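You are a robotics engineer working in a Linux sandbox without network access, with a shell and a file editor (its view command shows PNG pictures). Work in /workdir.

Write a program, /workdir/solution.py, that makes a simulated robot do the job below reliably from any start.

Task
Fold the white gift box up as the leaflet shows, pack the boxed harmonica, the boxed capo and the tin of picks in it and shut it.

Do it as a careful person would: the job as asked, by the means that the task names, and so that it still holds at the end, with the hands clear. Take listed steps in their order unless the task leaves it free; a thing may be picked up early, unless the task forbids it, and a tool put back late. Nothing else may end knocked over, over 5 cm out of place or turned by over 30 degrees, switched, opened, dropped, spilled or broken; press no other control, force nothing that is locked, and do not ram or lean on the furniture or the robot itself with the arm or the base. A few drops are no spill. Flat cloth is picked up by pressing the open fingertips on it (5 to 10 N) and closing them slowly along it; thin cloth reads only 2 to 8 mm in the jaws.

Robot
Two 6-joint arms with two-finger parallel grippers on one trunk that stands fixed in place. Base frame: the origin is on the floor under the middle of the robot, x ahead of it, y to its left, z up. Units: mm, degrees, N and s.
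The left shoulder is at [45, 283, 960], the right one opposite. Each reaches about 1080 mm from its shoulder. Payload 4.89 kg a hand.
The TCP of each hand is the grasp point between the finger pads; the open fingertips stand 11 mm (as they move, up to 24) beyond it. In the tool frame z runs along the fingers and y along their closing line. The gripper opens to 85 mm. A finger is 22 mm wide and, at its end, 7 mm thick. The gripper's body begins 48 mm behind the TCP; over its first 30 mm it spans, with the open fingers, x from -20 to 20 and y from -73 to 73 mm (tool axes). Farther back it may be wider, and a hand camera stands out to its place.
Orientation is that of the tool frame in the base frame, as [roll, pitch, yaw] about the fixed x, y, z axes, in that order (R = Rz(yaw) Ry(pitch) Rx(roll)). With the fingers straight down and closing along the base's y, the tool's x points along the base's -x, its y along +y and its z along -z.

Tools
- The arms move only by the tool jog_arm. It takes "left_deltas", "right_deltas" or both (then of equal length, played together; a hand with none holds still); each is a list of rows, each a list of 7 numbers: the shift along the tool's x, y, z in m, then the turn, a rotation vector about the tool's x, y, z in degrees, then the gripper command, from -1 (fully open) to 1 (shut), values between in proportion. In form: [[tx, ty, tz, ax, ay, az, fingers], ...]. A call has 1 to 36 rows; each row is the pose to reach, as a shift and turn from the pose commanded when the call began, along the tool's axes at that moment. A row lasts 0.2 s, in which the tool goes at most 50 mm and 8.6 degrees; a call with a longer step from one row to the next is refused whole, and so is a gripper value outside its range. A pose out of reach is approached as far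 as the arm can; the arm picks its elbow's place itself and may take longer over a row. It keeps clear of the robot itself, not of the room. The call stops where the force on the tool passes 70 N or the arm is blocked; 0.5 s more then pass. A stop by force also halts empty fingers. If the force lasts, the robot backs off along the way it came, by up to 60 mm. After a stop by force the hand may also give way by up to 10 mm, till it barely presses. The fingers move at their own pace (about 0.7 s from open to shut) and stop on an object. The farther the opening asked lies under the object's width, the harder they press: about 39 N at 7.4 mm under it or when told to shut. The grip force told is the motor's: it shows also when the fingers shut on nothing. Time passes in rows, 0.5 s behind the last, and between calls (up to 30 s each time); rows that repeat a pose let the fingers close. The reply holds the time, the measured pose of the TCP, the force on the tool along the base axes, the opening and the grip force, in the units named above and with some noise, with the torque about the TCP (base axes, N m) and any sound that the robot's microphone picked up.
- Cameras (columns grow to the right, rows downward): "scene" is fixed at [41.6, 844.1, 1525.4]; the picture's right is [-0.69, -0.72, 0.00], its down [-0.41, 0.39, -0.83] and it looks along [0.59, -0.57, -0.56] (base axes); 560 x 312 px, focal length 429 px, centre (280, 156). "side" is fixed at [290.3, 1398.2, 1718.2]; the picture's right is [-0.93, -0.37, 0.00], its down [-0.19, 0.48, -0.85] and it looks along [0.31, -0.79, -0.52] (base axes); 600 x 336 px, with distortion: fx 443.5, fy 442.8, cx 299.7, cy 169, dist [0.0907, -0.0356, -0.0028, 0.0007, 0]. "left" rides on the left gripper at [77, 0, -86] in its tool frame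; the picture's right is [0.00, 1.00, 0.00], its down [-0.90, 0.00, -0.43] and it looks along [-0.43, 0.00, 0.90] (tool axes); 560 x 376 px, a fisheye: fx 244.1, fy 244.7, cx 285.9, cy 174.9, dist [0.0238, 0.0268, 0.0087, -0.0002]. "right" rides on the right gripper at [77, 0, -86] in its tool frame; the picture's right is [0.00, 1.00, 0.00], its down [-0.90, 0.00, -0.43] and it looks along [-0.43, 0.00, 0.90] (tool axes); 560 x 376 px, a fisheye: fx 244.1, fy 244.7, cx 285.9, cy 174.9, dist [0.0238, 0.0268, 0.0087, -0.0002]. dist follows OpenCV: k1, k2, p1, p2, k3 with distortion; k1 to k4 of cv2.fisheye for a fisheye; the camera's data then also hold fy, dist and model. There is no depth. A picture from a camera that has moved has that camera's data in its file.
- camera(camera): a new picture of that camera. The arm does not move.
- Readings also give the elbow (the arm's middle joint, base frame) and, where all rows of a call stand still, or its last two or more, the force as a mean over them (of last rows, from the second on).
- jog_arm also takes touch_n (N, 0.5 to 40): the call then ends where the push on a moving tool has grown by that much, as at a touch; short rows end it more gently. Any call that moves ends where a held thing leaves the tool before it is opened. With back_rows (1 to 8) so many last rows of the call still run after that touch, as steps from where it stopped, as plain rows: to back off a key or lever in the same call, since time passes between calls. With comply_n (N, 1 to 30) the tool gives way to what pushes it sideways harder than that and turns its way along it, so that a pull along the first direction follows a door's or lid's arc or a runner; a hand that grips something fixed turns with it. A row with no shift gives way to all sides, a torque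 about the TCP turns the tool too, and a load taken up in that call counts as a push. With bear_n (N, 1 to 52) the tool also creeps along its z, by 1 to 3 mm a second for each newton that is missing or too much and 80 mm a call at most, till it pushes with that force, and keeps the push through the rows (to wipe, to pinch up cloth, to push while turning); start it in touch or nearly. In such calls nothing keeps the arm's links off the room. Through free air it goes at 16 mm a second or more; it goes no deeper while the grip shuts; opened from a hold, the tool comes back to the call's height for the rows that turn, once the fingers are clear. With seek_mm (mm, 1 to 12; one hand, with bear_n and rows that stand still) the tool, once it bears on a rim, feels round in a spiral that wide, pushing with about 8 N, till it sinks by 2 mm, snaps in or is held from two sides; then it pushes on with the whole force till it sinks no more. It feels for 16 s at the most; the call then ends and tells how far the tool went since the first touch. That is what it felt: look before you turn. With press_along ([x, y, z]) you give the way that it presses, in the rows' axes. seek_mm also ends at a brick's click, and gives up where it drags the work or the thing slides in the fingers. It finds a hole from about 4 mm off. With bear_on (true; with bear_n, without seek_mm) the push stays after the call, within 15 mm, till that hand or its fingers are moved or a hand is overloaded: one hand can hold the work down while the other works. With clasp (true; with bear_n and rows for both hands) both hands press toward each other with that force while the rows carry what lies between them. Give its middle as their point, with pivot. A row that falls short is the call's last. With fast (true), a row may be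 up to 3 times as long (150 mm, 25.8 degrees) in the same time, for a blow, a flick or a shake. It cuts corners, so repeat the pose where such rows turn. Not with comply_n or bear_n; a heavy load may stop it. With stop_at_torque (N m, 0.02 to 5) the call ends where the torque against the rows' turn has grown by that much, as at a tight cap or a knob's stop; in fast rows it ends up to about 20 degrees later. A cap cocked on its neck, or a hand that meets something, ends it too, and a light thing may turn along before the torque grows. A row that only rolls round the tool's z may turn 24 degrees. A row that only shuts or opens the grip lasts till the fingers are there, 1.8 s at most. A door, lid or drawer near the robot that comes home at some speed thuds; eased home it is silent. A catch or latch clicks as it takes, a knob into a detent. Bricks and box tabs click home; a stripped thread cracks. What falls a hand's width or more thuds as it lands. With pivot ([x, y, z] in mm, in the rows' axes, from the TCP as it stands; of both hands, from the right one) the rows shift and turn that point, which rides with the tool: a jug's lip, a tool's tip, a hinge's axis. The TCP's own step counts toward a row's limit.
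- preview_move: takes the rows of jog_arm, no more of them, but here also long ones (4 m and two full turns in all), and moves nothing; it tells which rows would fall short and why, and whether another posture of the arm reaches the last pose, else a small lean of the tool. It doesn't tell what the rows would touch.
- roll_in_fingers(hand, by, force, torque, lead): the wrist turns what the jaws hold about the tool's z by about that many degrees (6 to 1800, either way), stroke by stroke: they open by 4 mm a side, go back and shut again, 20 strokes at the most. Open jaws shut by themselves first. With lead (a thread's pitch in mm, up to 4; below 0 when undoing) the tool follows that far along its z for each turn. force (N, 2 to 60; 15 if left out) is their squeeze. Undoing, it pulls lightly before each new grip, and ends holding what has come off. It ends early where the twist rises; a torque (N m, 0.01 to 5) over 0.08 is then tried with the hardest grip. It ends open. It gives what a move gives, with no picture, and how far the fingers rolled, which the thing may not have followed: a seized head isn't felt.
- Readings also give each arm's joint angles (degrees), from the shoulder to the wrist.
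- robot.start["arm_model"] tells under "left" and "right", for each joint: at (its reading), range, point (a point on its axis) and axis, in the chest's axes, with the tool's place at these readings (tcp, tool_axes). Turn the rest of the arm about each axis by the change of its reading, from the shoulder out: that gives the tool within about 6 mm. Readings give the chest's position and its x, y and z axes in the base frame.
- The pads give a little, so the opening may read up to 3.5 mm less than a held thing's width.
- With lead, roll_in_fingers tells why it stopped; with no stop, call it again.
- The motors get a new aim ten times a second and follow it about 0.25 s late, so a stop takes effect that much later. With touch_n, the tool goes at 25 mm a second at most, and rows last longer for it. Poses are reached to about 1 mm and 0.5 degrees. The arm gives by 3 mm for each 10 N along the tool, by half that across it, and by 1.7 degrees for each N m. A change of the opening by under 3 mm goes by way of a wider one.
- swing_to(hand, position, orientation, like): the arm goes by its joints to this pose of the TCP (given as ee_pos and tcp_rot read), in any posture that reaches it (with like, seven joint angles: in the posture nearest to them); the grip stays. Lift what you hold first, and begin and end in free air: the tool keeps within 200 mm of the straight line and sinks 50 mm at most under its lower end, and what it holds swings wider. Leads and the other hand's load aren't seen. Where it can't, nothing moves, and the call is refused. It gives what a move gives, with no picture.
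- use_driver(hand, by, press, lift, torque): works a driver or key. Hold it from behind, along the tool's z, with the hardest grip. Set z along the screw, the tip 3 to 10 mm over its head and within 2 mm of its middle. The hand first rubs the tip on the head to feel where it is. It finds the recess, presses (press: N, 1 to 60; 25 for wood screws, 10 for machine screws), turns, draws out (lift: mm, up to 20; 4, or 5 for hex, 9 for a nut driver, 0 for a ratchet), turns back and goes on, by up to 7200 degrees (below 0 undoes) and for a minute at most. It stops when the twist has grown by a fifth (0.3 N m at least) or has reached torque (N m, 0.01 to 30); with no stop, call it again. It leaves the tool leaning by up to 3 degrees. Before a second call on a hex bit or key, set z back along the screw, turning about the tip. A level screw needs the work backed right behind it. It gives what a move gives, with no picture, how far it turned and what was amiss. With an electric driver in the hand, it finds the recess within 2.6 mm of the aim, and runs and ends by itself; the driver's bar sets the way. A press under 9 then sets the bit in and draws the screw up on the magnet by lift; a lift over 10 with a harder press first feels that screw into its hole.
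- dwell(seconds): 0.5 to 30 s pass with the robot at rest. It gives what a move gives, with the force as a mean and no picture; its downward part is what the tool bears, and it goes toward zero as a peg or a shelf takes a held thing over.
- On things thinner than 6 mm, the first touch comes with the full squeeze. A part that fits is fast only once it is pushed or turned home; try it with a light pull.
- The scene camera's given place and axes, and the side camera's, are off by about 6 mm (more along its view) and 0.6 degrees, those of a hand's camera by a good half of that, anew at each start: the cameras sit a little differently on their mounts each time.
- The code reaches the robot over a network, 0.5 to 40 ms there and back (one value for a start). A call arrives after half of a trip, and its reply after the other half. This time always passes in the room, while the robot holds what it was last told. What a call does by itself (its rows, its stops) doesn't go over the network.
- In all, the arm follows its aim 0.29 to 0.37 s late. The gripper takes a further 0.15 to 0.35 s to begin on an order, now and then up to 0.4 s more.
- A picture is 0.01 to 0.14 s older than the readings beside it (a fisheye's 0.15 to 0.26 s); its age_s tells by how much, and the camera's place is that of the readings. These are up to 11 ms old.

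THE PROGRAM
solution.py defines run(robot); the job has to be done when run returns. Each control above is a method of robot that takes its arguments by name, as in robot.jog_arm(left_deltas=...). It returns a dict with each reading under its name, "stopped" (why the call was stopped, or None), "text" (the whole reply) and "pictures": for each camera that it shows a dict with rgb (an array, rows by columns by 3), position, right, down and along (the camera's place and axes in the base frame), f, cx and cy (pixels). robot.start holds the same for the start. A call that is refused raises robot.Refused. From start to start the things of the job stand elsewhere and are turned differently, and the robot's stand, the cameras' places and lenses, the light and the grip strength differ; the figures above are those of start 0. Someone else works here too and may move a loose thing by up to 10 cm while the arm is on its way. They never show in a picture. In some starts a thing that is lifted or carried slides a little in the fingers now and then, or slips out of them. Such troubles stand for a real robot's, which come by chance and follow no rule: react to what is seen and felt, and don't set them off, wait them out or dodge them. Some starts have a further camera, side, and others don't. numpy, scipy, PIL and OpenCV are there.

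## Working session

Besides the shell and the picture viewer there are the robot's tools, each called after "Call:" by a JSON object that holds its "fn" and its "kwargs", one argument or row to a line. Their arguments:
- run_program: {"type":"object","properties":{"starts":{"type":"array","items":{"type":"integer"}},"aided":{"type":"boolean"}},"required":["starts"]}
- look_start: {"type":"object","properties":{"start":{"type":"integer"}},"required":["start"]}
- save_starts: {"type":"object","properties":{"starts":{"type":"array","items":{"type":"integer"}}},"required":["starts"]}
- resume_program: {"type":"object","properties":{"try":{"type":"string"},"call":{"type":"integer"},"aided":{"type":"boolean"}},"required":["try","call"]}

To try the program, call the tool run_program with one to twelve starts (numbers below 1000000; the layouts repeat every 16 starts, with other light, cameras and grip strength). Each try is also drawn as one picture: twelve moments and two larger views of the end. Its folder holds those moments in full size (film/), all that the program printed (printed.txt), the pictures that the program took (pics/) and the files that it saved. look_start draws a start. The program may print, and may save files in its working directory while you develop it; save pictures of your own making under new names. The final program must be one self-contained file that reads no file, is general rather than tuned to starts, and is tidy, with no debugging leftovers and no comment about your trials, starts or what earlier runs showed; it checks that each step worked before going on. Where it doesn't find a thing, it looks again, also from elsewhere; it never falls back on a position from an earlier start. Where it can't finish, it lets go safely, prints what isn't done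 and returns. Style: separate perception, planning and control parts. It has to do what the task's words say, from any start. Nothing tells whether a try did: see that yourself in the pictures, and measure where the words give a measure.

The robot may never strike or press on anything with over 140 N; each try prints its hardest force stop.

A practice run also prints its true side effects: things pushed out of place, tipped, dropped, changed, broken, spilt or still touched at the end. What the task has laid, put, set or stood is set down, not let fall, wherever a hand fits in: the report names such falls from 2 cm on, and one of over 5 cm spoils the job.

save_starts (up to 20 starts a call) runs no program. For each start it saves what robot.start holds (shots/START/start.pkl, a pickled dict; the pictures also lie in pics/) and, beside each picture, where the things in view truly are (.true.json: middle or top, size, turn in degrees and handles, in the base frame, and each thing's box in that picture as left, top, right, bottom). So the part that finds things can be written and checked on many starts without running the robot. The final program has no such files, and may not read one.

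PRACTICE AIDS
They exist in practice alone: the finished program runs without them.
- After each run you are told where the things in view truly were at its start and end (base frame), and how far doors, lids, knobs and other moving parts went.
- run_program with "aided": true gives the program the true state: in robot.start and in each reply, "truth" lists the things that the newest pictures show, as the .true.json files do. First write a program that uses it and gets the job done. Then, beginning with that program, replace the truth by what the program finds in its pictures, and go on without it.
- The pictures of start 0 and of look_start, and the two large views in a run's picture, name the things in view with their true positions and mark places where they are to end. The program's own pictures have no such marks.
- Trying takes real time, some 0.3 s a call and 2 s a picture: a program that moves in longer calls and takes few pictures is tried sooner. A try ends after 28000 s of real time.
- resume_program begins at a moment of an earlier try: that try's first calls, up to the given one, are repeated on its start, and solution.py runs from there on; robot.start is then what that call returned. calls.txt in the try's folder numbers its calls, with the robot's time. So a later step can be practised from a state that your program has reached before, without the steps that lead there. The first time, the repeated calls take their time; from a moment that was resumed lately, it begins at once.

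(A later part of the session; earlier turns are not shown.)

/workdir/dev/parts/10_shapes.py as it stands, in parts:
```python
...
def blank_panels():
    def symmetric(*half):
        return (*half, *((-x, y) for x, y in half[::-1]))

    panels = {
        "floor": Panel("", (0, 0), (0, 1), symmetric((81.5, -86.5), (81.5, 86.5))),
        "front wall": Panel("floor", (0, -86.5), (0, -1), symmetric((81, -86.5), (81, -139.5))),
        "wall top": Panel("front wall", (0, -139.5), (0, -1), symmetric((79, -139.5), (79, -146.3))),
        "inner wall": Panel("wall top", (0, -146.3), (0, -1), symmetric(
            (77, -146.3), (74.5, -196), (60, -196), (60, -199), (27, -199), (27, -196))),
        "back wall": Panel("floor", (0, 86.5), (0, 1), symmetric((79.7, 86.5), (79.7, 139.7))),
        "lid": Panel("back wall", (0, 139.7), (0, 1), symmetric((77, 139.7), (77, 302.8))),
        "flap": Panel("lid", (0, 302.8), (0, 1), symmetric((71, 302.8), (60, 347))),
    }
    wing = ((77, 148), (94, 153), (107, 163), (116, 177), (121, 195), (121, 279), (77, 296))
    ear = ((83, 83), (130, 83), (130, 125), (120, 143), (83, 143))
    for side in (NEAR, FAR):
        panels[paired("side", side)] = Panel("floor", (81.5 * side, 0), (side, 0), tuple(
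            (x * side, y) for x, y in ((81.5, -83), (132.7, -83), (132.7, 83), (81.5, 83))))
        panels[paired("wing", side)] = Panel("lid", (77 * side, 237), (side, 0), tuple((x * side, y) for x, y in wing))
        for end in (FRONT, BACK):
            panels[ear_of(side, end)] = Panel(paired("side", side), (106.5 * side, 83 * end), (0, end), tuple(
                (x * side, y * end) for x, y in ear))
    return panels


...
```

```bash
cd /workdir; python3 - <<'E'
s=open('dev/parts/10_shapes.py').read()
s=s.replace("wing = ((77, 148), (94, 153), (107, 163), (116, 177), (121, 195), (121, 279), (77, 296))","wing = ((77, 147.5), (86, 149.5), (96, 156), (107, 170), (121, 195), (121, 279), (77, 296))")
s=s.replace("ear = ((83, 83), (130, 83), (130, 125), (120, 143), (83, 143))","ear = ((83, 83), (131, 83), (131, 125), (121.5, 142.7), (83, 142.7))")
open('dev/parts/10_shapes.py','w').write(s)
E
for r in 030 031 032 033; do echo "== $r"; sed -n '/^def run/,$p' runs/${r}_start3/solution.py; head -3 runs/${r}_start3/calls.txt; cut -c1-175 runs/${r}_start3/printed.txt; done
```

```text
== 030
def run(robot):
    c=C(robot,(757,-102,740),1.2)
    R=Rz(90)@RD
    edge_lift(c,'right',(0,-139.5,1.4),(0,-1,0),55,R,F=12,F2=14,via=[(A(0,-200,120),R)]); c.sync('right')
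    roll(c); c.look('scene','side','left',show=False)
1 4.1 s jog_arm
2 5.5 s jog_arm
3 9.5 s jog_arm
lift 16.8 [14.8, 0.5] [13.9, 1.3] [10.4, 1.4] [11.7, 2.1] [12.4, 2.5] [11.3, 3.1] [12.5, 2.6] [10.5, 2.5]
    iw=12 lbe=-20 lfe=84 ls=86 rbe=-17 rfe=84 rs=85 wt=7 (757.0, -101.0, 741.0, 1.0, 0)
214.4 right want [  0.  -75.8  61.9] tip [ -1.1 -74.1  61.9] F [ 1.3 -0.5  3.8] w 45.1 []
    fw=91 iw=49 lbe=-20 lfe=92 ls=85 rbe=-17 rfe=92 rs=84 wt=32 (758.0, -101.0, 741.0, 1.0, 0)
216.2 right want [  0. -67.  34.] tip [ -1.1 -66.9  37.4] F [-2.8 -6.3 10.4] w 46.9 []
    fw=91 iw=67 lbe=-20 lfe=96 ls=85 rbe=-17 rfe=94 rs=85 wt=51 (758.0, -101.0, 741.0, 1.0, 0)
218.8 right want [  0. -67.   6.] tip [ -0.5 -68.8  11.9] F [-4.7 -8.9 17.8] w 49.2 []
    fw=90 iw=105 lbe=-20 lfe=91 ls=86 rbe=-17 rfe=91 rs=86 wt=48 (758.0, -101.0, 741.0, 1.0, 0)
222.1 right want [  0.  -71.8   7.6] tip [ -0.7 -72.6   9.1] F [-0.9 -7.8  7.7] w 34.1 ['stopped in row 7 (right hand): the held thing left the tool; the commanded pose is now
    fw=88 iw=107 lbe=-20 lfe=89 ls=88 rbe=-17 rfe=90 rs=88 wt=42 (758.0, -101.0, 741.0, 1.0, 0)
223.3 right want [  0.  -78.    8.3] tip [  0.4 -77.1   9.6] F [ 1.2 -0.5  0.4] w 22.0 ['stopped in row 3 (right hand): the held thing left the tool; the commanded pose is now
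    fw=90 iw=120 lbe=-20 lfe=90 ls=88 rbe=-17 rfe=90 rs=88 wt=43 (758.0, -101.0, 741.0, 1.0, 0)
225.5 right want [  0.  -81.    8.3] tip [ -0.2 -81.4   7.7] F [ 0.5 -3.2 -0.3] w 13.6 []
    fw=90 iw=122 lbe=-20 lfe=90 ls=88 rbe=-17 rfe=90 rs=88 wt=52 (758.0, -101.0, 741.0, 1.0, 0)
227.8 right want [  0. -83.   8.] tip [ -0.5 -83.6   7.4] F [-1.6 -1.9  0.3] w 9.4 []
    fw=90 iw=121 lbe=-20 lfe=90 ls=88 rbe=-17 rfe=90 rs=88 wt=58 (758.0, -101.0, 741.0, 1.0, 0)
229.5 right want [  0. -83.   4.] tip [ -0.4 -83.6   7.4] F [-4.  -2.5  6.4] w 9.4 []
    fw=90 iw=121 lbe=-20 lfe=90 ls=88 rbe=-17 rfe=90 rs=88 wt=59 (758.0, -101.0, 741.0, 1.0, 0)
231.7 right want [  0. -83.   4.] tip [ -0.3 -83.6   7.7] F [-0.   1.5  1.1] w 24.3 []
    fw=90 iw=118 lbe=-20 lfe=90 ls=88 rbe=-17 rfe=90 rs=88 wt=52 (758.0, -101.0, 741.0, 1.0, 0)
233.6 right want [  0. -83. 110.] tip [ -0.4 -81.9 110.4] F [-0.1 -0.2  0.5] w 23.9 []
    fw=52 iw=70 lbe=-20 lfe=86 ls=88 rbe=-17 rfe=86 rs=88 wt=32 (758.0, -101.0, 741.0, 1.0, 0)
== 031
def run(robot):
    c=C(robot,(758,-101,740),1.0); h='right'
    c.w[h]=3
    c.go(h,[(A(0,-83,8),RD,13)])
    R=Ry(-45)@RD
    c.go(h,[(A(0,-83,24),Ry(-10)@RD),(A(0,-83,26),R)]); c.sync('right','scene','left')
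    for z in (22,19,16,13):
        c.go(h,[(A(0,-83,z),R)],hold=3); c.sync('right')
    c.look('left','scene',show=False)
    c.go(h,[(A(0,-83,13),R,30)]); c.sync('right')
    c.go(h,[(A(0,-83,90),R)]); c.sync('right','left','scene')
1 4.1 s jog_arm
2 5.5 s jog_arm
3 9.5 s jog_arm
228.8 right want [  0. -83.   8.] tip [  0.  -81.7   8.7] F [-1.4  1.1  0.3] w 13.3 []
231.1 right want [  0. -83.  26.] tip [ -0.6 -82.1  28.7] F [-0.5  3.8 -0.2] w 13.3 []
    fw=90 iw=121 lbe=-20 lfe=90 ls=88 rbe=-17 rfe=90 rs=88 wt=51 (758.0, -101.0, 741.0, 1.0, 0)
232.6 right want [  0. -83.  22.] tip [ -0.7 -82.1  24.2] F [0.4 2.5 2.4] w 13.3 []
    fw=90 iw=122 lbe=-20 lfe=90 ls=88 rbe=-17 rfe=90 rs=88 wt=52 (758.0, -101.0, 741.0, 1.0, 0)
234.1 right want [  0. -83.  19.] tip [ -0.5 -82.1  20.8] F [0.  2.3 2. ] w 13.3 []
    fw=90 iw=121 lbe=-20 lfe=90 ls=88 rbe=-17 rfe=90 rs=88 wt=52 (758.0, -101.0, 741.0, 1.0, 0)
235.5 right want [  0. -83.  16.] tip [ -0.8 -82.9  17.4] F [0.3 2.7 1.8] w 13.3 []
    fw=90 iw=121 lbe=-20 lfe=90 ls=88 rbe=-17 rfe=90 rs=88 wt=54 (758.0, -101.0, 741.0, 1.0, 0)
237.0 right want [  0. -83.  13.] tip [ -0.7 -82.8  15.9] F [-2.1  2.   5.3] w 13.2 []
    fw=90 iw=121 lbe=-20 lfe=90 ls=88 rbe=-17 rfe=90 rs=88 wt=54 (758.0, -101.0, 741.0, 1.0, 0)
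239.3 right want [  0. -83.  13.] tip [ -0.7 -83.   16.4] F [ 0.2 -0.1  1.8] w 30.5 []
    fw=90 iw=116 lbe=-20 lfe=90 ls=88 rbe=-17 rfe=90 rs=88 wt=49 (758.0, -102.0, 741.0, 1.0, 0)
240.6 right want [  0. -83.  90.] tip [  0.1 -84.2  91.8] F [-0.1  0.6 -0.1] w 30.5 []
    fw=52 iw=71 lbe=-20 lfe=86 ls=88 rbe=-17 rfe=86 rs=88 wt=30 (758.0, -102.0, 741.0, 1.0, 0)
== 032
def run(robot):
    c=C(robot,(758,-101,740),1.0); h='right'
    c.w[h]=13
    R=Ry(-45)@RD
    for z in (13,10,7,4):
        c.go(h,[(A(0,-83,z),R)],hold=3); c.sync('right'); print(c.last['right_wrist_torque'])
    c.go(h,[(A(0,-83,4),R,30)]); c.sync('right')
    c.go(h,[(A(0,-83,90),R)]); c.sync('right','scene')
1 4.1 s jog_arm
2 5.5 s jog_arm
3 9.5 s jog_arm
236.9 right want [  0. -83.  13.] tip [ -0.2 -83.   15.4] F [-2.4 -1.4  9.1] w 13.0 []
    fw=90 iw=118 lbe=-20 lfe=90 ls=88 rbe=-17 rs=88 wt=58 (758.0, -101.0, 741.0, 1.0, 0)
[0.12, 0.28, 0.16]
238.4 right want [  0. -83.  10.] tip [ -0.3 -82.6  14.5] F [-3.5 -0.  12.8] w 13.0 []
    fw=90 iw=110 lbe=-20 lfe=90 ls=88 rbe=-17 rs=88 wt=66 (758.0, -101.0, 741.0, 1.0, 0)
[0.08, 0.41, 0.06]
239.9 right want [  0. -83.   7.] tip [ -0.3 -82.6  14. ] F [-2.5  0.9 18. ] w 13.0 []
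    fw=90 iw=107 lbe=-20 lfe=90 ls=88 rbe=-17 rs=88 wt=69 (758.0, -102.0, 741.0, 1.0, 0)
[0.02, 0.65, 0.03]
241.4 right want [  0. -83.   4.] tip [ -0.3 -81.8  13.7] F [-5.2  1.3 23. ] w 13.0 []
    fw=90 iw=107 lbe=-20 lfe=90 ls=88 rbe=-17 rs=88 wt=69 (758.0, -102.0, 741.0, 1.0, 0)
[0.06, 0.77, 0.01]
243.7 right want [  0. -83.   4.] tip [ -1.  -82.3  14.6] F [0.1 0.3 2.6] w 30.4 []
    fw=90 iw=107 lbe=-20 lfe=90 ls=88 rbe=-17 rs=88 wt=60 (758.0, -102.0, 741.0, 1.0, 0)
245.2 right want [  0. -83.  90.] tip [  1.7 -83.2  89.6] F [ 0.2  0.4 -0.3] w 30.4 []
    fw=52 iw=71 lbe=-20 lfe=86 ls=88 rbe=-17 rs=88 wt=38 (758.0, -102.0, 741.0, 1.0, 0)
== 033
def run(robot):
    c=C(robot,(758,-101,740),1.0); h='right'
    c.w[h]=13
    R=Ry(-45)@RD
    c.go(h,[(c.tip(h),R,8.5)]); c.sync('right')
    for z in (13,10,7,4,0,-4):
        c.go(h,[(A(0,-83,z),R)],hold=3); c.sync('right'); print(c.last['right_wrist_torque'])
    c.go(h,[(A(0,-83,-4),R,30)]); c.sync('right')
    c.go(h,[(A(0,-83,90),R)]); c.sync('right','scene')
1 4.1 s jog_arm
2 5.5 s jog_arm
3 9.5 s jog_arm
236.6 right want [ -0.9 -82.7  17.4] tip [ -1.  -83.3  17. ] F [-1.  -3.   1.6] w 10.2 []
    fw=90 iw=121 lbe=-20 lfe=90 ls=88 rbe=-17 rs=88 wt=57 (758.0, -101.0, 741.0, 1.0, 0)
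238.0 right want [  0. -83.  13.] tip [ -0.4 -83.4  16.2] F [-5.6 -4.5  9.7] w 9.5 []
    fw=90 iw=120 lbe=-20 lfe=90 ls=88 rbe=-17 rs=88 wt=60 (758.0, -101.0, 741.0, 1.0, 0)
[-0.09, 0.07, -0.08]
240.4 right want [  0. -83.  10.] tip [ -0.9 -83.3  14.9] F [-5.8 -3.1 13.2] w 10.5 ['stopped in row 4 (right hand): the held thing left the tool; the commanded pose is now th
    fw=90 iw=113 lbe=-20 lfe=90 ls=88 rbe=-17 rs=88 wt=66 (758.0, -101.0, 741.0, 1.0, 0)
[-0.01, 0.25, -0.05]
241.8 right want [  0. -83.   7.] tip [ -0.7 -83.7  14.9] F [-5.6 -4.7 18.6] w 9.1 []
    fw=90 iw=114 lbe=-20 lfe=90 ls=88 rbe=-17 rs=88 wt=66 (758.0, -101.0, 741.0, 1.0, 0)
[-0.15, 0.52, -0.17]
243.3 right want [  0. -83.   4.] tip [ -0.7 -83.6  14.8] F [-6.4 -4.9 24.7] w 9.1 []
    fw=90 iw=114 lbe=-20 lfe=90 ls=88 rbe=-17 rs=88 wt=66 (758.0, -101.0, 741.0, 1.0, 0)
[-0.15, 0.6, -0.17]
244.8 right want [  0. -83.   0.] tip [ -0.6 -83.7  14.6] F [-6.8 -4.9 32.7] w 9.1 []
    fw=90 iw=112 lbe=-20 lfe=90 ls=88 rbe=-17 rs=88 wt=68 (758.0, -101.0, 741.0, 1.0, 0)
[-0.19, 0.69, -0.15]
246.2 right want [  0. -83.  -4.] tip [ -0.4 -83.7  13.3] F [-6.9 -5.  39. ] w 9.8 ['heard: click, click']
    fw=90 iw=100 lbe=-20 lfe=90 ls=89 rbe=-17 rs=89 wt=80 (758.0, -101.0, 741.0, 1.0, 0)
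[-0.23, 0.7, -0.31]
249.1 right want [  0. -83.  -4.] tip [ -0.7 -84.4  13.6] F [0.3 0.3 1.9] w 30.6 []
    fw=90 iw=100 lbe=-20 lfe=90 ls=89 rbe=-17 rs=89 wt=79 (758.0, -101.0, 741.0, 1.0, 0)
250.6 right want [  0. -83.  90.] tip [  1.3 -81.5  88.5] F [-0.4 -0.4  0. ] w 30.6 []
    fw=90 iw=100 lbe=-20 lfe=90 ls=89 rbe=-17 rs=89 wt=79 (758.0, -101.0, 741.0, 1.0, 0)
```

```bash
cd /workdir; for r in 029 035 036 037 038; do echo "== $r"; sed -n '/^def run/,$p' runs/${r}_start3/solution.py; cut -c1-150 runs/${r}_start3/printed.txt | head -60; done
```

```text
== 029
def run(robot):
    c=C(robot,(755,-102,740),1.65)
    side(c,-1); side(c,1); c.sync('right')
    ear(c,'right',1,-1); ear(c,'right',-1,-1); c.sync('right')
    R=Rz(90)@RD
    edge_lift(c,'right',(0,-86.5,1.4),(0,-1,0),109.5,R,F=13,via=[(A(0,-200,120),R)],curl=7); c.sync('right')
    roll(c); c.look('scene','side','left',show=False)
15.9 right want [-138.3    5.     1.5] tip [-142.5    4.4    1.4] F [-14.3  -4.2   3.7] w 0.2 []
17.3 right want [-136.8    5.     1.5] tip [-142.3    4.4    1.4] F [-15.   -4.3   3.7] w 0.2 []
18.8 right want [-135.6    5.     1.5] tip [-142.3    4.5    1.5] F [-17.1  -3.6   4.5] w 0.2 []
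22.2 right want [-121.3    5.    37. ] tip [-125.3    4.9   39.1] F [-13.   -5.9   7.2] w 0.2 []
    ls=19 (759.0, -102.0, 741.0, 2.0, 0)
28.3 right want [-55.    5.   21.4] tip [-57.3   5.8  25.2] F [-14.1   0.2  11.2] w 0.2 []
    lbe=-40 lfe=-40 ls=149 (760.0, -102.0, 741.0, 2.0, 0)
98.1 right want [138.3   5.    2.3] tip [143.6   4.4   4.7] F [17.5  1.2  0.7] w 0.2 []
101.5 right want [123.9   5.   37.9] tip [127.2   4.7  40.1] F [ 9.6 -1.9  4. ] w 0.2 []
    lbe=-20 lfe=-20 ls=89 rs=19 (758.0, -102.0, 741.0, 1.0, 0)
107.7 right want [55.   5.  21.4] tip [58.9  5.5 26.7] F [11.8  1.4  9.9] w 0.2 []
    lbe=-20 lfe=-20 ls=89 rbe=-34 rfe=-34 rs=148 (757.0, -102.0, 741.0, 1.0, 0)
    lbe=-20 lfe=-20 ls=89 rbe=-17 rfe=-17 rs=88 (757.0, -102.0, 741.0, 1.0, 0)
176.6 right want [ 56.6 -55.9   7.5] tip [ 56.4 -55.1   8.2] F [-0.4 -0.2 -0.2] w 0.2 []
184.5 right want [-56.6 -55.9   7.5] tip [-56.3 -56.2   6. ] F [ 0.7 -0.   0.2] w 0.2 []
    lbe=-20 lfe=84 ls=86 rbe=-17 rfe=84 rs=85 (757.0, -102.0, 741.0, 1.0, 0)
194.2 right want [   0.  -203.1    0.1] tip [   0.3 -208.7    0. ] F [ -1.  -13.3   0.4] w 0.2 []
197.6 right want [   0.  -167.3   71.3] tip [  -0.5 -166.8   71. ] F [-0.1 -0.1 -0. ] w 0.2 []
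    iw=-2 lbe=-20 lfe=84 ls=86 rbe=-17 rfe=84 rs=85 wt=5 (758.0, -102.0, 741.0, 1.0, 0)
206.4 right want [  0.  -75.8  61.9] tip [  0.7 -75.5  62.3] F [-0.1  0.3  0. ] w 44.5 []
    lbe=-20 lfe=84 ls=86 rbe=-17 rfe=84 rs=85 wt=6 (758.0, -102.0, 741.0, 1.0, 0)
208.2 right want [  0. -67.  34.] tip [ -1.  -66.1  34.2] F [ 0.3 -0.1 -0.2] w 44.5 []
    lbe=-20 lfe=84 ls=86 rbe=-17 rfe=84 rs=85 wt=6 (758.0, -102.0, 741.0, 1.0, 0)
210.1 right want [  0. -67.   6.] tip [  0.2 -67.1   6.3] F [0.2 0.1 0.1] w 44.5 []
    lbe=-20 lfe=84 ls=86 rbe=-17 rfe=84 rs=85 wt=6 (758.0, -102.0, 741.0, 1.0, 0)
213.0 right want [  0.  -71.8   7.6] tip [ -0.5 -71.7   7.1] F [-0.   0.   0.2] w 30.6 []
    lbe=-20 lfe=84 ls=86 rbe=-17 rfe=84 rs=85 wt=6 (758.0, -102.0, 741.0, 1.0, 0)
215.8 right want [  0.  -78.    8.3] tip [ -0.3 -77.1   7.9] F [ 0.1 -0.3 -0.1] w 17.7 []
    lbe=-20 lfe=84 ls=86 rbe=-17 rfe=84 rs=85 wt=6 (758.0, -102.0, 741.0, 1.0, 0)
217.9 right want [  0.  -81.    8.3] tip [ -1.1 -80.6   8.5] F [ 0.2 -0.3 -0.1] w 11.8 []
    lbe=-20 lfe=84 ls=86 rbe=-17 rfe=84 rs=84 wt=6 (758.0, -102.0, 741.0, 1.0, 0)
220.2 right want [  0. -83.   8.] tip [ -1.  -83.2   8.3] F [-0.  -0.1  0.2] w 3.2 []
    lbe=-20 lfe=84 ls=86 rbe=-17 rfe=84 rs=84 wt=6 (758.0, -102.0, 741.0, 1.0, 0)
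221.8 right want [  0. -83.   4.] tip [ -0.4 -82.6   4.4] F [ 0.1 -0.1 -0.3] w 3.2 []
    lbe=-20 lfe=84 ls=86 rbe=-17 rfe=84 rs=84 wt=6 (758.0, -102.0, 741.0, 1.0, 0)
223.9 right want [  0. -83.   4.] tip [ -0.9 -82.6   4.5] F [ 0.  -0.  -0.1] w 24.1 []
    lbe=-20 lfe=84 ls=86 rbe=-17 rfe=84 rs=84 wt=6 (758.0, -102.0, 741.0, 1.0, 0)
225.8 right want [  0. -83. 110.] tip [ -1.  -80.9 111.7] F [-0.3  0.2  0.4] w 24.1 []
    lbe=-20 lfe=84 ls=86 rbe=-17 rfe=84 rs=84 wt=6 (758.0, -102.0, 741.0, 1.0, 0)
== 035
def run(robot):
    c=C(robot,(758,-101,740),1.0)
    c.w['right']=30
    c.both({'left':[(A(0,30,40),RH),(A(0,140,140),RH)],'right':[(A(0,-83,130),RD)]},{'right':0},quiet=True)
    hold(c,'right',(0,-25,3),RHR,n=25)
    ear(c,'left',-1,1); c.sync('left')
    ear(c,'left',1,1); c.sync('left')
    c.both({'left':[(A(0,300,150),RD)]},quiet=True)
    hold(c,'right',(0,170,3),RHR,n=45,via=[(A(0,-25,120),RHR),(A(0,170,120),RHR)]); c.sync('left')
    for s in (-1,1):
        R=Rx(-20)@Ry(-5 if s>0 else 0)@RD
        fold(c,'left',(77*s,248,1.4),(s,0,0),44,R,170,wait=0 if s<0 else 10,via=[(A(s*140,248,110),R)])
    R=Rz(-90)@RD
    fold(c,'left',(0,302.8,1.4),(0,1,0),44,R,140,via=[(A(0,360,110),R)])
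    c.sync('scene','side')
262.4 right want [ -0.7 -26.5   8.4] tip [ -0.7 -26.4   7.7] F [-4.7 -0.5 24.2] w 0.0 []
266.0 left want [-132.  108.   60.] tip [-136.   106.5   41.6] F [-0.4  0.2  0.5] w 0.0 []
268.5 left want [-132.  108.   10.] tip [-135.9  106.4    2.4] F [-0.3  0.6 -0.1] w 0.0 ["stopped in row 2 (left hand): the force on the tool changed 
272.4 left want [-56.6  55.9   7.5] tip [-56.1  55.4   9. ] F [ 0.4  0.1 -0.2] w 0.0 []
    fw=90 iw=100 lbe=83 lfe=90 ls=89 rbe=-17 rs=89 wt=79 (756.0, -101.0, 741.0, 1.0, 0)
278.1 left want [132. 108.  60.] tip [131.4 108.8  60.7] F [-0.1  0.5  0.9] w 0.0 []
281.0 left want [132. 108.  10.] tip [130.9 109.4  10.3] F [-0.7  0.   0.5] w 0.0 []
284.8 left want [56.6 55.9  7.5] tip [56.7 56.2  7.1] F [-0.5 -0.1  0. ] w 0.0 []
    fw=90 iw=100 lbe=83 lfe=90 ls=89 rbe=84 rfe=90 rs=89 wt=79 (756.0, -101.0, 741.0, 1.0, 0)
297.4 right want [  0.4 170.1   8.1] tip [  0.5 170.1   7.5] F [-9.6 -4.2 41.6] w 0.0 []
    iw=100 lbe=83 ls=89 rbe=84 rs=89 wt=79 (756.0, -101.0, 742.0, 1.0, 0)
touch [-135.9  248.1    1.3] [-0.1  0.1  0.4]
lift 13.1 [11.2, 0.4] [10.5, 2.1] [12.4, 3.7] [12.8, 5.6] [12.3, 5.8] [14.8, 6.1] [13.6, 5.7] [12.1, 5.0]
    iw=100 lbe=83 llw=18 ls=89 rbe=84 rs=89 wt=79 (757.0, -101.0, 742.0, 0.0, 0)
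321.8 left want [-53.8 248.    9.9] tip [-53.4 248.1  12.3] F [1.  0.2 3.8] w 0.0 []
    iw=100 lbe=83 llw=165 ls=89 rbe=84 rs=89 wt=79 (757.0, -101.0, 742.0, 0.0, 0)
    iw=100 lbe=83 llw=88 ls=89 rbe=84 rs=89 wt=79 (757.0, -101.0, 742.0, 0.0, 0)
touch [136.3 248.9   8.1] [-0.3  0.6  0.3]
lift -0.1 [-0.1, -0.0]
    iw=100 lbe=83 llw=88 ls=89 rbe=84 rs=89 (757.0, -101.0, 742.0, 0.0, 0)
344.1 left want [ 53.8 248.    9.9] tip [ 54.1 247.1   9.9] F [0.  0.2 0.1] w 0.0 []
    iw=100 lbe=83 llw=88 ls=89 rbe=84 rs=89 wt=79 (757.0, -101.0, 742.0, 0.0, 0)
    iw=100 lbe=83 llw=87 ls=89 rbe=84 rs=89 wt=79 (757.0, -101.0, 742.0, 0.0, 0)
touch [  0.3 362.3   0.1] [ 0.2 -0.1  1.6]
lift 14.4 [13.4, 0.8] [14.7, 1.9] [12.2, 3.1] [15.3, 3.9] [15.2, 3.6] [13.2, 3.4] [13.1, 3.0] [13.4, 2.5]
    iw=100 lbe=83 llw=87 ls=89 lf=20 rbe=84 rs=89 wt=79 (758.0, -101.0, 742.0, 0.0, 0)
383.8 left want [  0.  287.9  26. ] tip [ -0.6 287.8  25.8] F [1.3 1.7 1.7] w 0.0 []
    iw=100 lbe=83 llw=87 ls=89 lf=139 rbe=84 rs=89 wt=79 (758.0, -101.0, 742.0, 0.0, 0)
    iw=100 lbe=83 llw=87 ls=89 lf=73 rbe=84 rs=89 wt=79 (758.0, -101.0, 742.0, 0.0, 0)
    iw=100 lbe=83 llw=87 ls=89 lf=73 rbe=84 rs=89 wt=79 (758.0, -101.0, 742.0, 0.0, 0)
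== 036
def run(robot):
    c=C(robot,(758,-101,740),0.0)
    R=Rx(-20)@Ry(-5)@RD
    fold(c,'left',(77,248,1.4),(1,0,0),44,R,170,wait=10,via=[(A(0,330,130),RD),(A(140,248,110),R)])
    c.both({'left':[(A(0,380,120),RD)]},quiet=True)
    unhold(c,'right')
    hold(c,'right',(0,-25,3),RHR,n=25,via=[(A(0,170,120),RHR),(A(0,-25,120),RHR)]); c.sync('left','scene','side')
touch [137.6 247.    2. ] [ 0.5  0.9 -0.1]
lift 14.0 [12.8, 1.2] [13.9, 2.0] [11.3, 3.9] [12.3, 4.4] [11.1, 4.6] [12.7, 4.1] [11.3, 4.0] [12.3, 3.3]
    iw=100 lbe=83 ls=89 lf=73 rbe=84 rlw=22 rs=89 wt=78 (759.0, -100.0, 742.0, 1.0, 0)
412.7 left want [ 53.8 248.    9.9] tip [ 53.5 248.8  12.4] F [ 2.5 -0.1  3. ] w 0.0 []
    iw=100 lbe=83 llw=87 ls=89 lf=73 rbe=84 rlw=167 rs=89 wt=78 (759.0, -100.0, 742.0, 1.0, 0)
    iw=101 lbe=83 llw=87 ls=89 lf=73 rbe=84 rlw=101 rs=89 wt=78 (759.0, -100.0, 742.0, 1.0, 0)
438.1 right want [ -0.1 -26.    8.6] tip [  0.4 -26.    7.9] F [-7.7 -2.  23.9] w 0.0 []
    fw=90 iw=101 lbe=83 lfe=90 ls=89 lf=73 rbe=84 rfe=90 rs=89 wt=78 (759.0, -101.0, 741.0, 1.0, 0)
== 037
def run(robot):
    c=C(robot,(759,-101,740),1.0)
    raise_lid(c)
440.0 left want [  0.  308.1  18.6] tip [  0.7 309.6  19.3] F [ 0.7  0.4 -0.9] w 36.1 []
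441.9 left want [  0.  308.1  18.6] tip [  0.3 308.4  19.3] F [ 0.5 -2.1  0.2] w 2.7 []
445.4 left want [  0.  206.4 196.1] tip [  0.1 206.1 196.5] F [-1.1  1.5  1.5] w 3.2 []
    fw=90 iw=101 lfe=90 llw=87 ls=89 ld=11 lf=46 rfe=90 rlw=101 rs=89 wt=78 (759.0, -101.0, 741.0, 1.0, 0)
447.9 left want [  0.  291.6  93.3] tip [ -0.  292.7  91.9] F [ 2.7  0.8 -0.6] w 2.9 []
    fw=90 iw=101 lfe=90 llw=87 ls=89 lf=64 rfe=90 rlw=101 rs=89 wt=78 (759.0, -101.0, 741.0, 1.0, 0)
449.5 left want [  0.  291.6  93.3] tip [ -0.8 291.8  91.5] F [ 0.6  0.2 -0.1] w 36.0 []
450.8 left want [  0.  296.9 143. ] tip [ -0.  296.8 141.7] F [ 0.1 -0.5 -0.7] w 36.0 []
    bw=14 fw=90 iw=101 lbe=83 lfe=90 ls=89 lf=65 rbe=84 rfe=90 rs=89 wt=78 (759.0, -101.0, 741.0, 1.0, 0)
455.2 left want [  0. 275.  25.] tip [ -0.3 276.4  26. ] F [0.7 0.3 0.2] w 0.2 []
    fw=90 iw=101 lfe=90 llw=87 ls=89 lf=65 rfe=90 rlw=101 rs=89 wt=78 (759.0, -101.0, 741.0, 1.0, 0)
458.1 left want [ -0.   95.7 181.8] tip [ -1.2  94.  182.4] F [ 0.3  0.  -0.2] w 0.2 []
    bw=84 fw=90 lbe=89 llw=87 ls=89 ld=10 lf=65 rbe=89 rlw=101 rs=89 wt=78 (760.0, -101.0, 741.0, 1.0, 0)
460.4 left want [ -0.   -5.6 140.2] tip [  1.1  -1.4 140.3] F [-1.2 10.9  3.8] w 0.2 []
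    bw=90 fw=90 lbe=90 llw=87 ls=89 ld=46 lf=59 rbe=90 rlw=101 rs=89 wt=78 (760.0, -101.0, 741.0, 1.0, 0)
493.8 left want [ -0.  206.9 120.4] tip [ -0.5 206.5 120.8] F [ 0.5 -0.1  0.2] w 0.2 []
    bw=45 fw=90 lbe=85 llw=87 ls=89 ld=23 lf=58 rbe=85 rlw=101 rs=89 wt=78 (760.0, -102.0, 741.0, 1.0, 0)
== 038
def run(robot):
    c=C(robot,(760,-102,740),1.0)
    unhold(c,'right')
    shut(c)
502.6 right want [  1.3 -89.5  54.6] tip [  2.5 -92.   50.9] F [-2.3 -1.9 14.3] w 0.0 []
[ 0.         56.84992233 59.48975545] 56.82266745403544
505.8 left want [  0.  206.8  74.5] tip [  1.4 207.   73.6] F [0.  0.5 0.9] w 81.1 []
    bw=44 fw=90 iw=101 lbe=85 llw=87 ls=89 ld=23 lf=58 rlw=101 rs=89 wt=78 (760.0, -101.0, 741.0, 1.0, 0)
508.3 left want [ 0.  56.8 59.5] tip [ 1.4 58.4 58.4] F [0.3 1.1 0.5] w 81.2 []
    bw=90 fw=90 iw=101 lbe=90 llw=87 ls=89 ld=43 lf=58 rlw=101 rs=89 wt=78 (760.0, -101.0, 741.0, 1.0, 0)
510.0 left want [ 0.  53.3 54.9] tip [ 0.9 55.  55. ] F [0.6 1.7 0.5] w 81.2 []
    bw=90 fw=90 iw=101 lbe=90 llw=87 ls=89 ld=52 lf=58 rlw=101 rs=89 wt=78 (760.0, -101.0, 741.0, 1.0, 0)
    bw=90 fw=90 iw=101 lbe=90 llw=87 ls=89 ld=52 lf=58 rlw=101 rs=89 wt=78 (760.0, -102.0, 741.0, 1.0, 0)
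516.8 right want [   0. -135.  100.] tip [  -0.4 -135.   100.8] F [-0.8  0.   0.1] w 0.0 []
518.4 left want [ 0.  50.4 49.6] tip [ 2.  51.5 48.7] F [0.1 0.5 1.2] w 81.0 []
    bw=90 fw=90 iw=101 lbe=90 llw=87 ls=89 ld=61 lf=58 rlw=101 rs=89 wt=78 (761.0, -109.0, 741.0, 1.0, 0)
520.9 right want [ -0.  -73.9  91.7] tip [  0.7 -73.9  92.8] F [ 0.3 -0.9  0.2] w 0.0 []
    bw=90 fw=90 lbe=90 llw=87 ls=89 ld=66 lf=82 rlw=101 rs=89 wt=78 None
522.4 left want [ 0.  49.1 46.7] tip [ 1.9 50.5 46.3] F [0.3 1.9 0.8] w 80.8 []
522.4 right want [ -0.  -76.9  78.1] tip [ -0.1 -76.7  79.3] F [-0.3 -1.5  0.1] w 0.0 []
    bw=90 fw=90 iw=101 lbe=90 llw=87 ls=89 ld=69 lf=100 rlw=101 rs=89 wt=78 (761.0, -106.0, 741.0, 1.0, 0)
523.9 left want [ 0.  48.3 44.3] tip [ 2.3 49.7 43.2] F [-0.7  1.3  1.6] w 80.8 []
523.9 right want [ -0.  -78.8  67.1] tip [ -0.8 -78.7  67.6] F [ 0.6 -1.7 -0.1] w 0.0 []
    bw=89 fw=90 iw=101 lbe=90 llw=87 ls=89 ld=74 lf=100 rlw=101 rs=89 wt=78 (761.0, -105.0, 741.0, 0.0, 0)
525.4 left want [ 0.  47.6 41.7] tip [ 2.2 49.  41.7] F [0.6 1.6 2.5] w 81.3 []
525.4 right want [ -0.  -79.8  56. ] tip [  0.2 -80.3  62.3] F [ 1.2 -3.  10.8] w 0.0 []
    bw=89 fw=90 iw=101 lbe=90 llw=87 ls=89 ld=77 lf=100 rlw=101 rs=89 wt=78 (761.0, -105.0, 741.0, 0.0, 0)
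527.3 right want [ -0.  -94.8 101. ] tip [ -1.  -94.  101.2] F [-0.1  0.4  0.1] w 0.0 []
    bw=87 fw=90 iw=101 lbe=89 llw=88 ls=89 ld=81 lf=93 rlw=101 rs=89 wt=78 None
529.8 right want [  0. -60.  80.] tip [  0.3 -58.9  79.6] F [-0.1 -0.2 -0.1] w 0.0 []
    bw=87 fw=90 iw=101 lbe=89 llw=88 ls=89 ld=86 lf=92 rlw=101 rs=89 wt=78 None
531.6 right want [  0. -60.  56.] tip [  0.8 -60.   56.9] F [0.6 0.3 0.4] w 0.0 []
    bw=88 fw=90 iw=101 lbe=90 llw=88 ls=90 ld=93 lf=86 rlw=101 rs=90 wt=78 None
532.9 right want [  0. -60. 120.] tip [ -1.3 -59.6 121.8] F [-0.2 -0.4 -0.4] w 0.0 []
    bw=88 fw=90 iw=101 lbe=90 llw=88 ls=90 ld=93 lf=86 rlw=101 rs=90 wt=78 None
534.6 left want [  0.   97.6 141.7] tip [  2.9  97.4 142.5] F [-0.1  0.  -1.1] w 81.0 []
    bw=88 fw=90 iw=101 lfe=90 llw=88 ls=90 ld=93 lf=86 rlw=101 rs=90 wt=78 None
    bw=88 fw=90 iw=101 lfe=90 llw=88 ls=90 ld=93 lf=86 rlw=101 rs=90 wt=78 None
```

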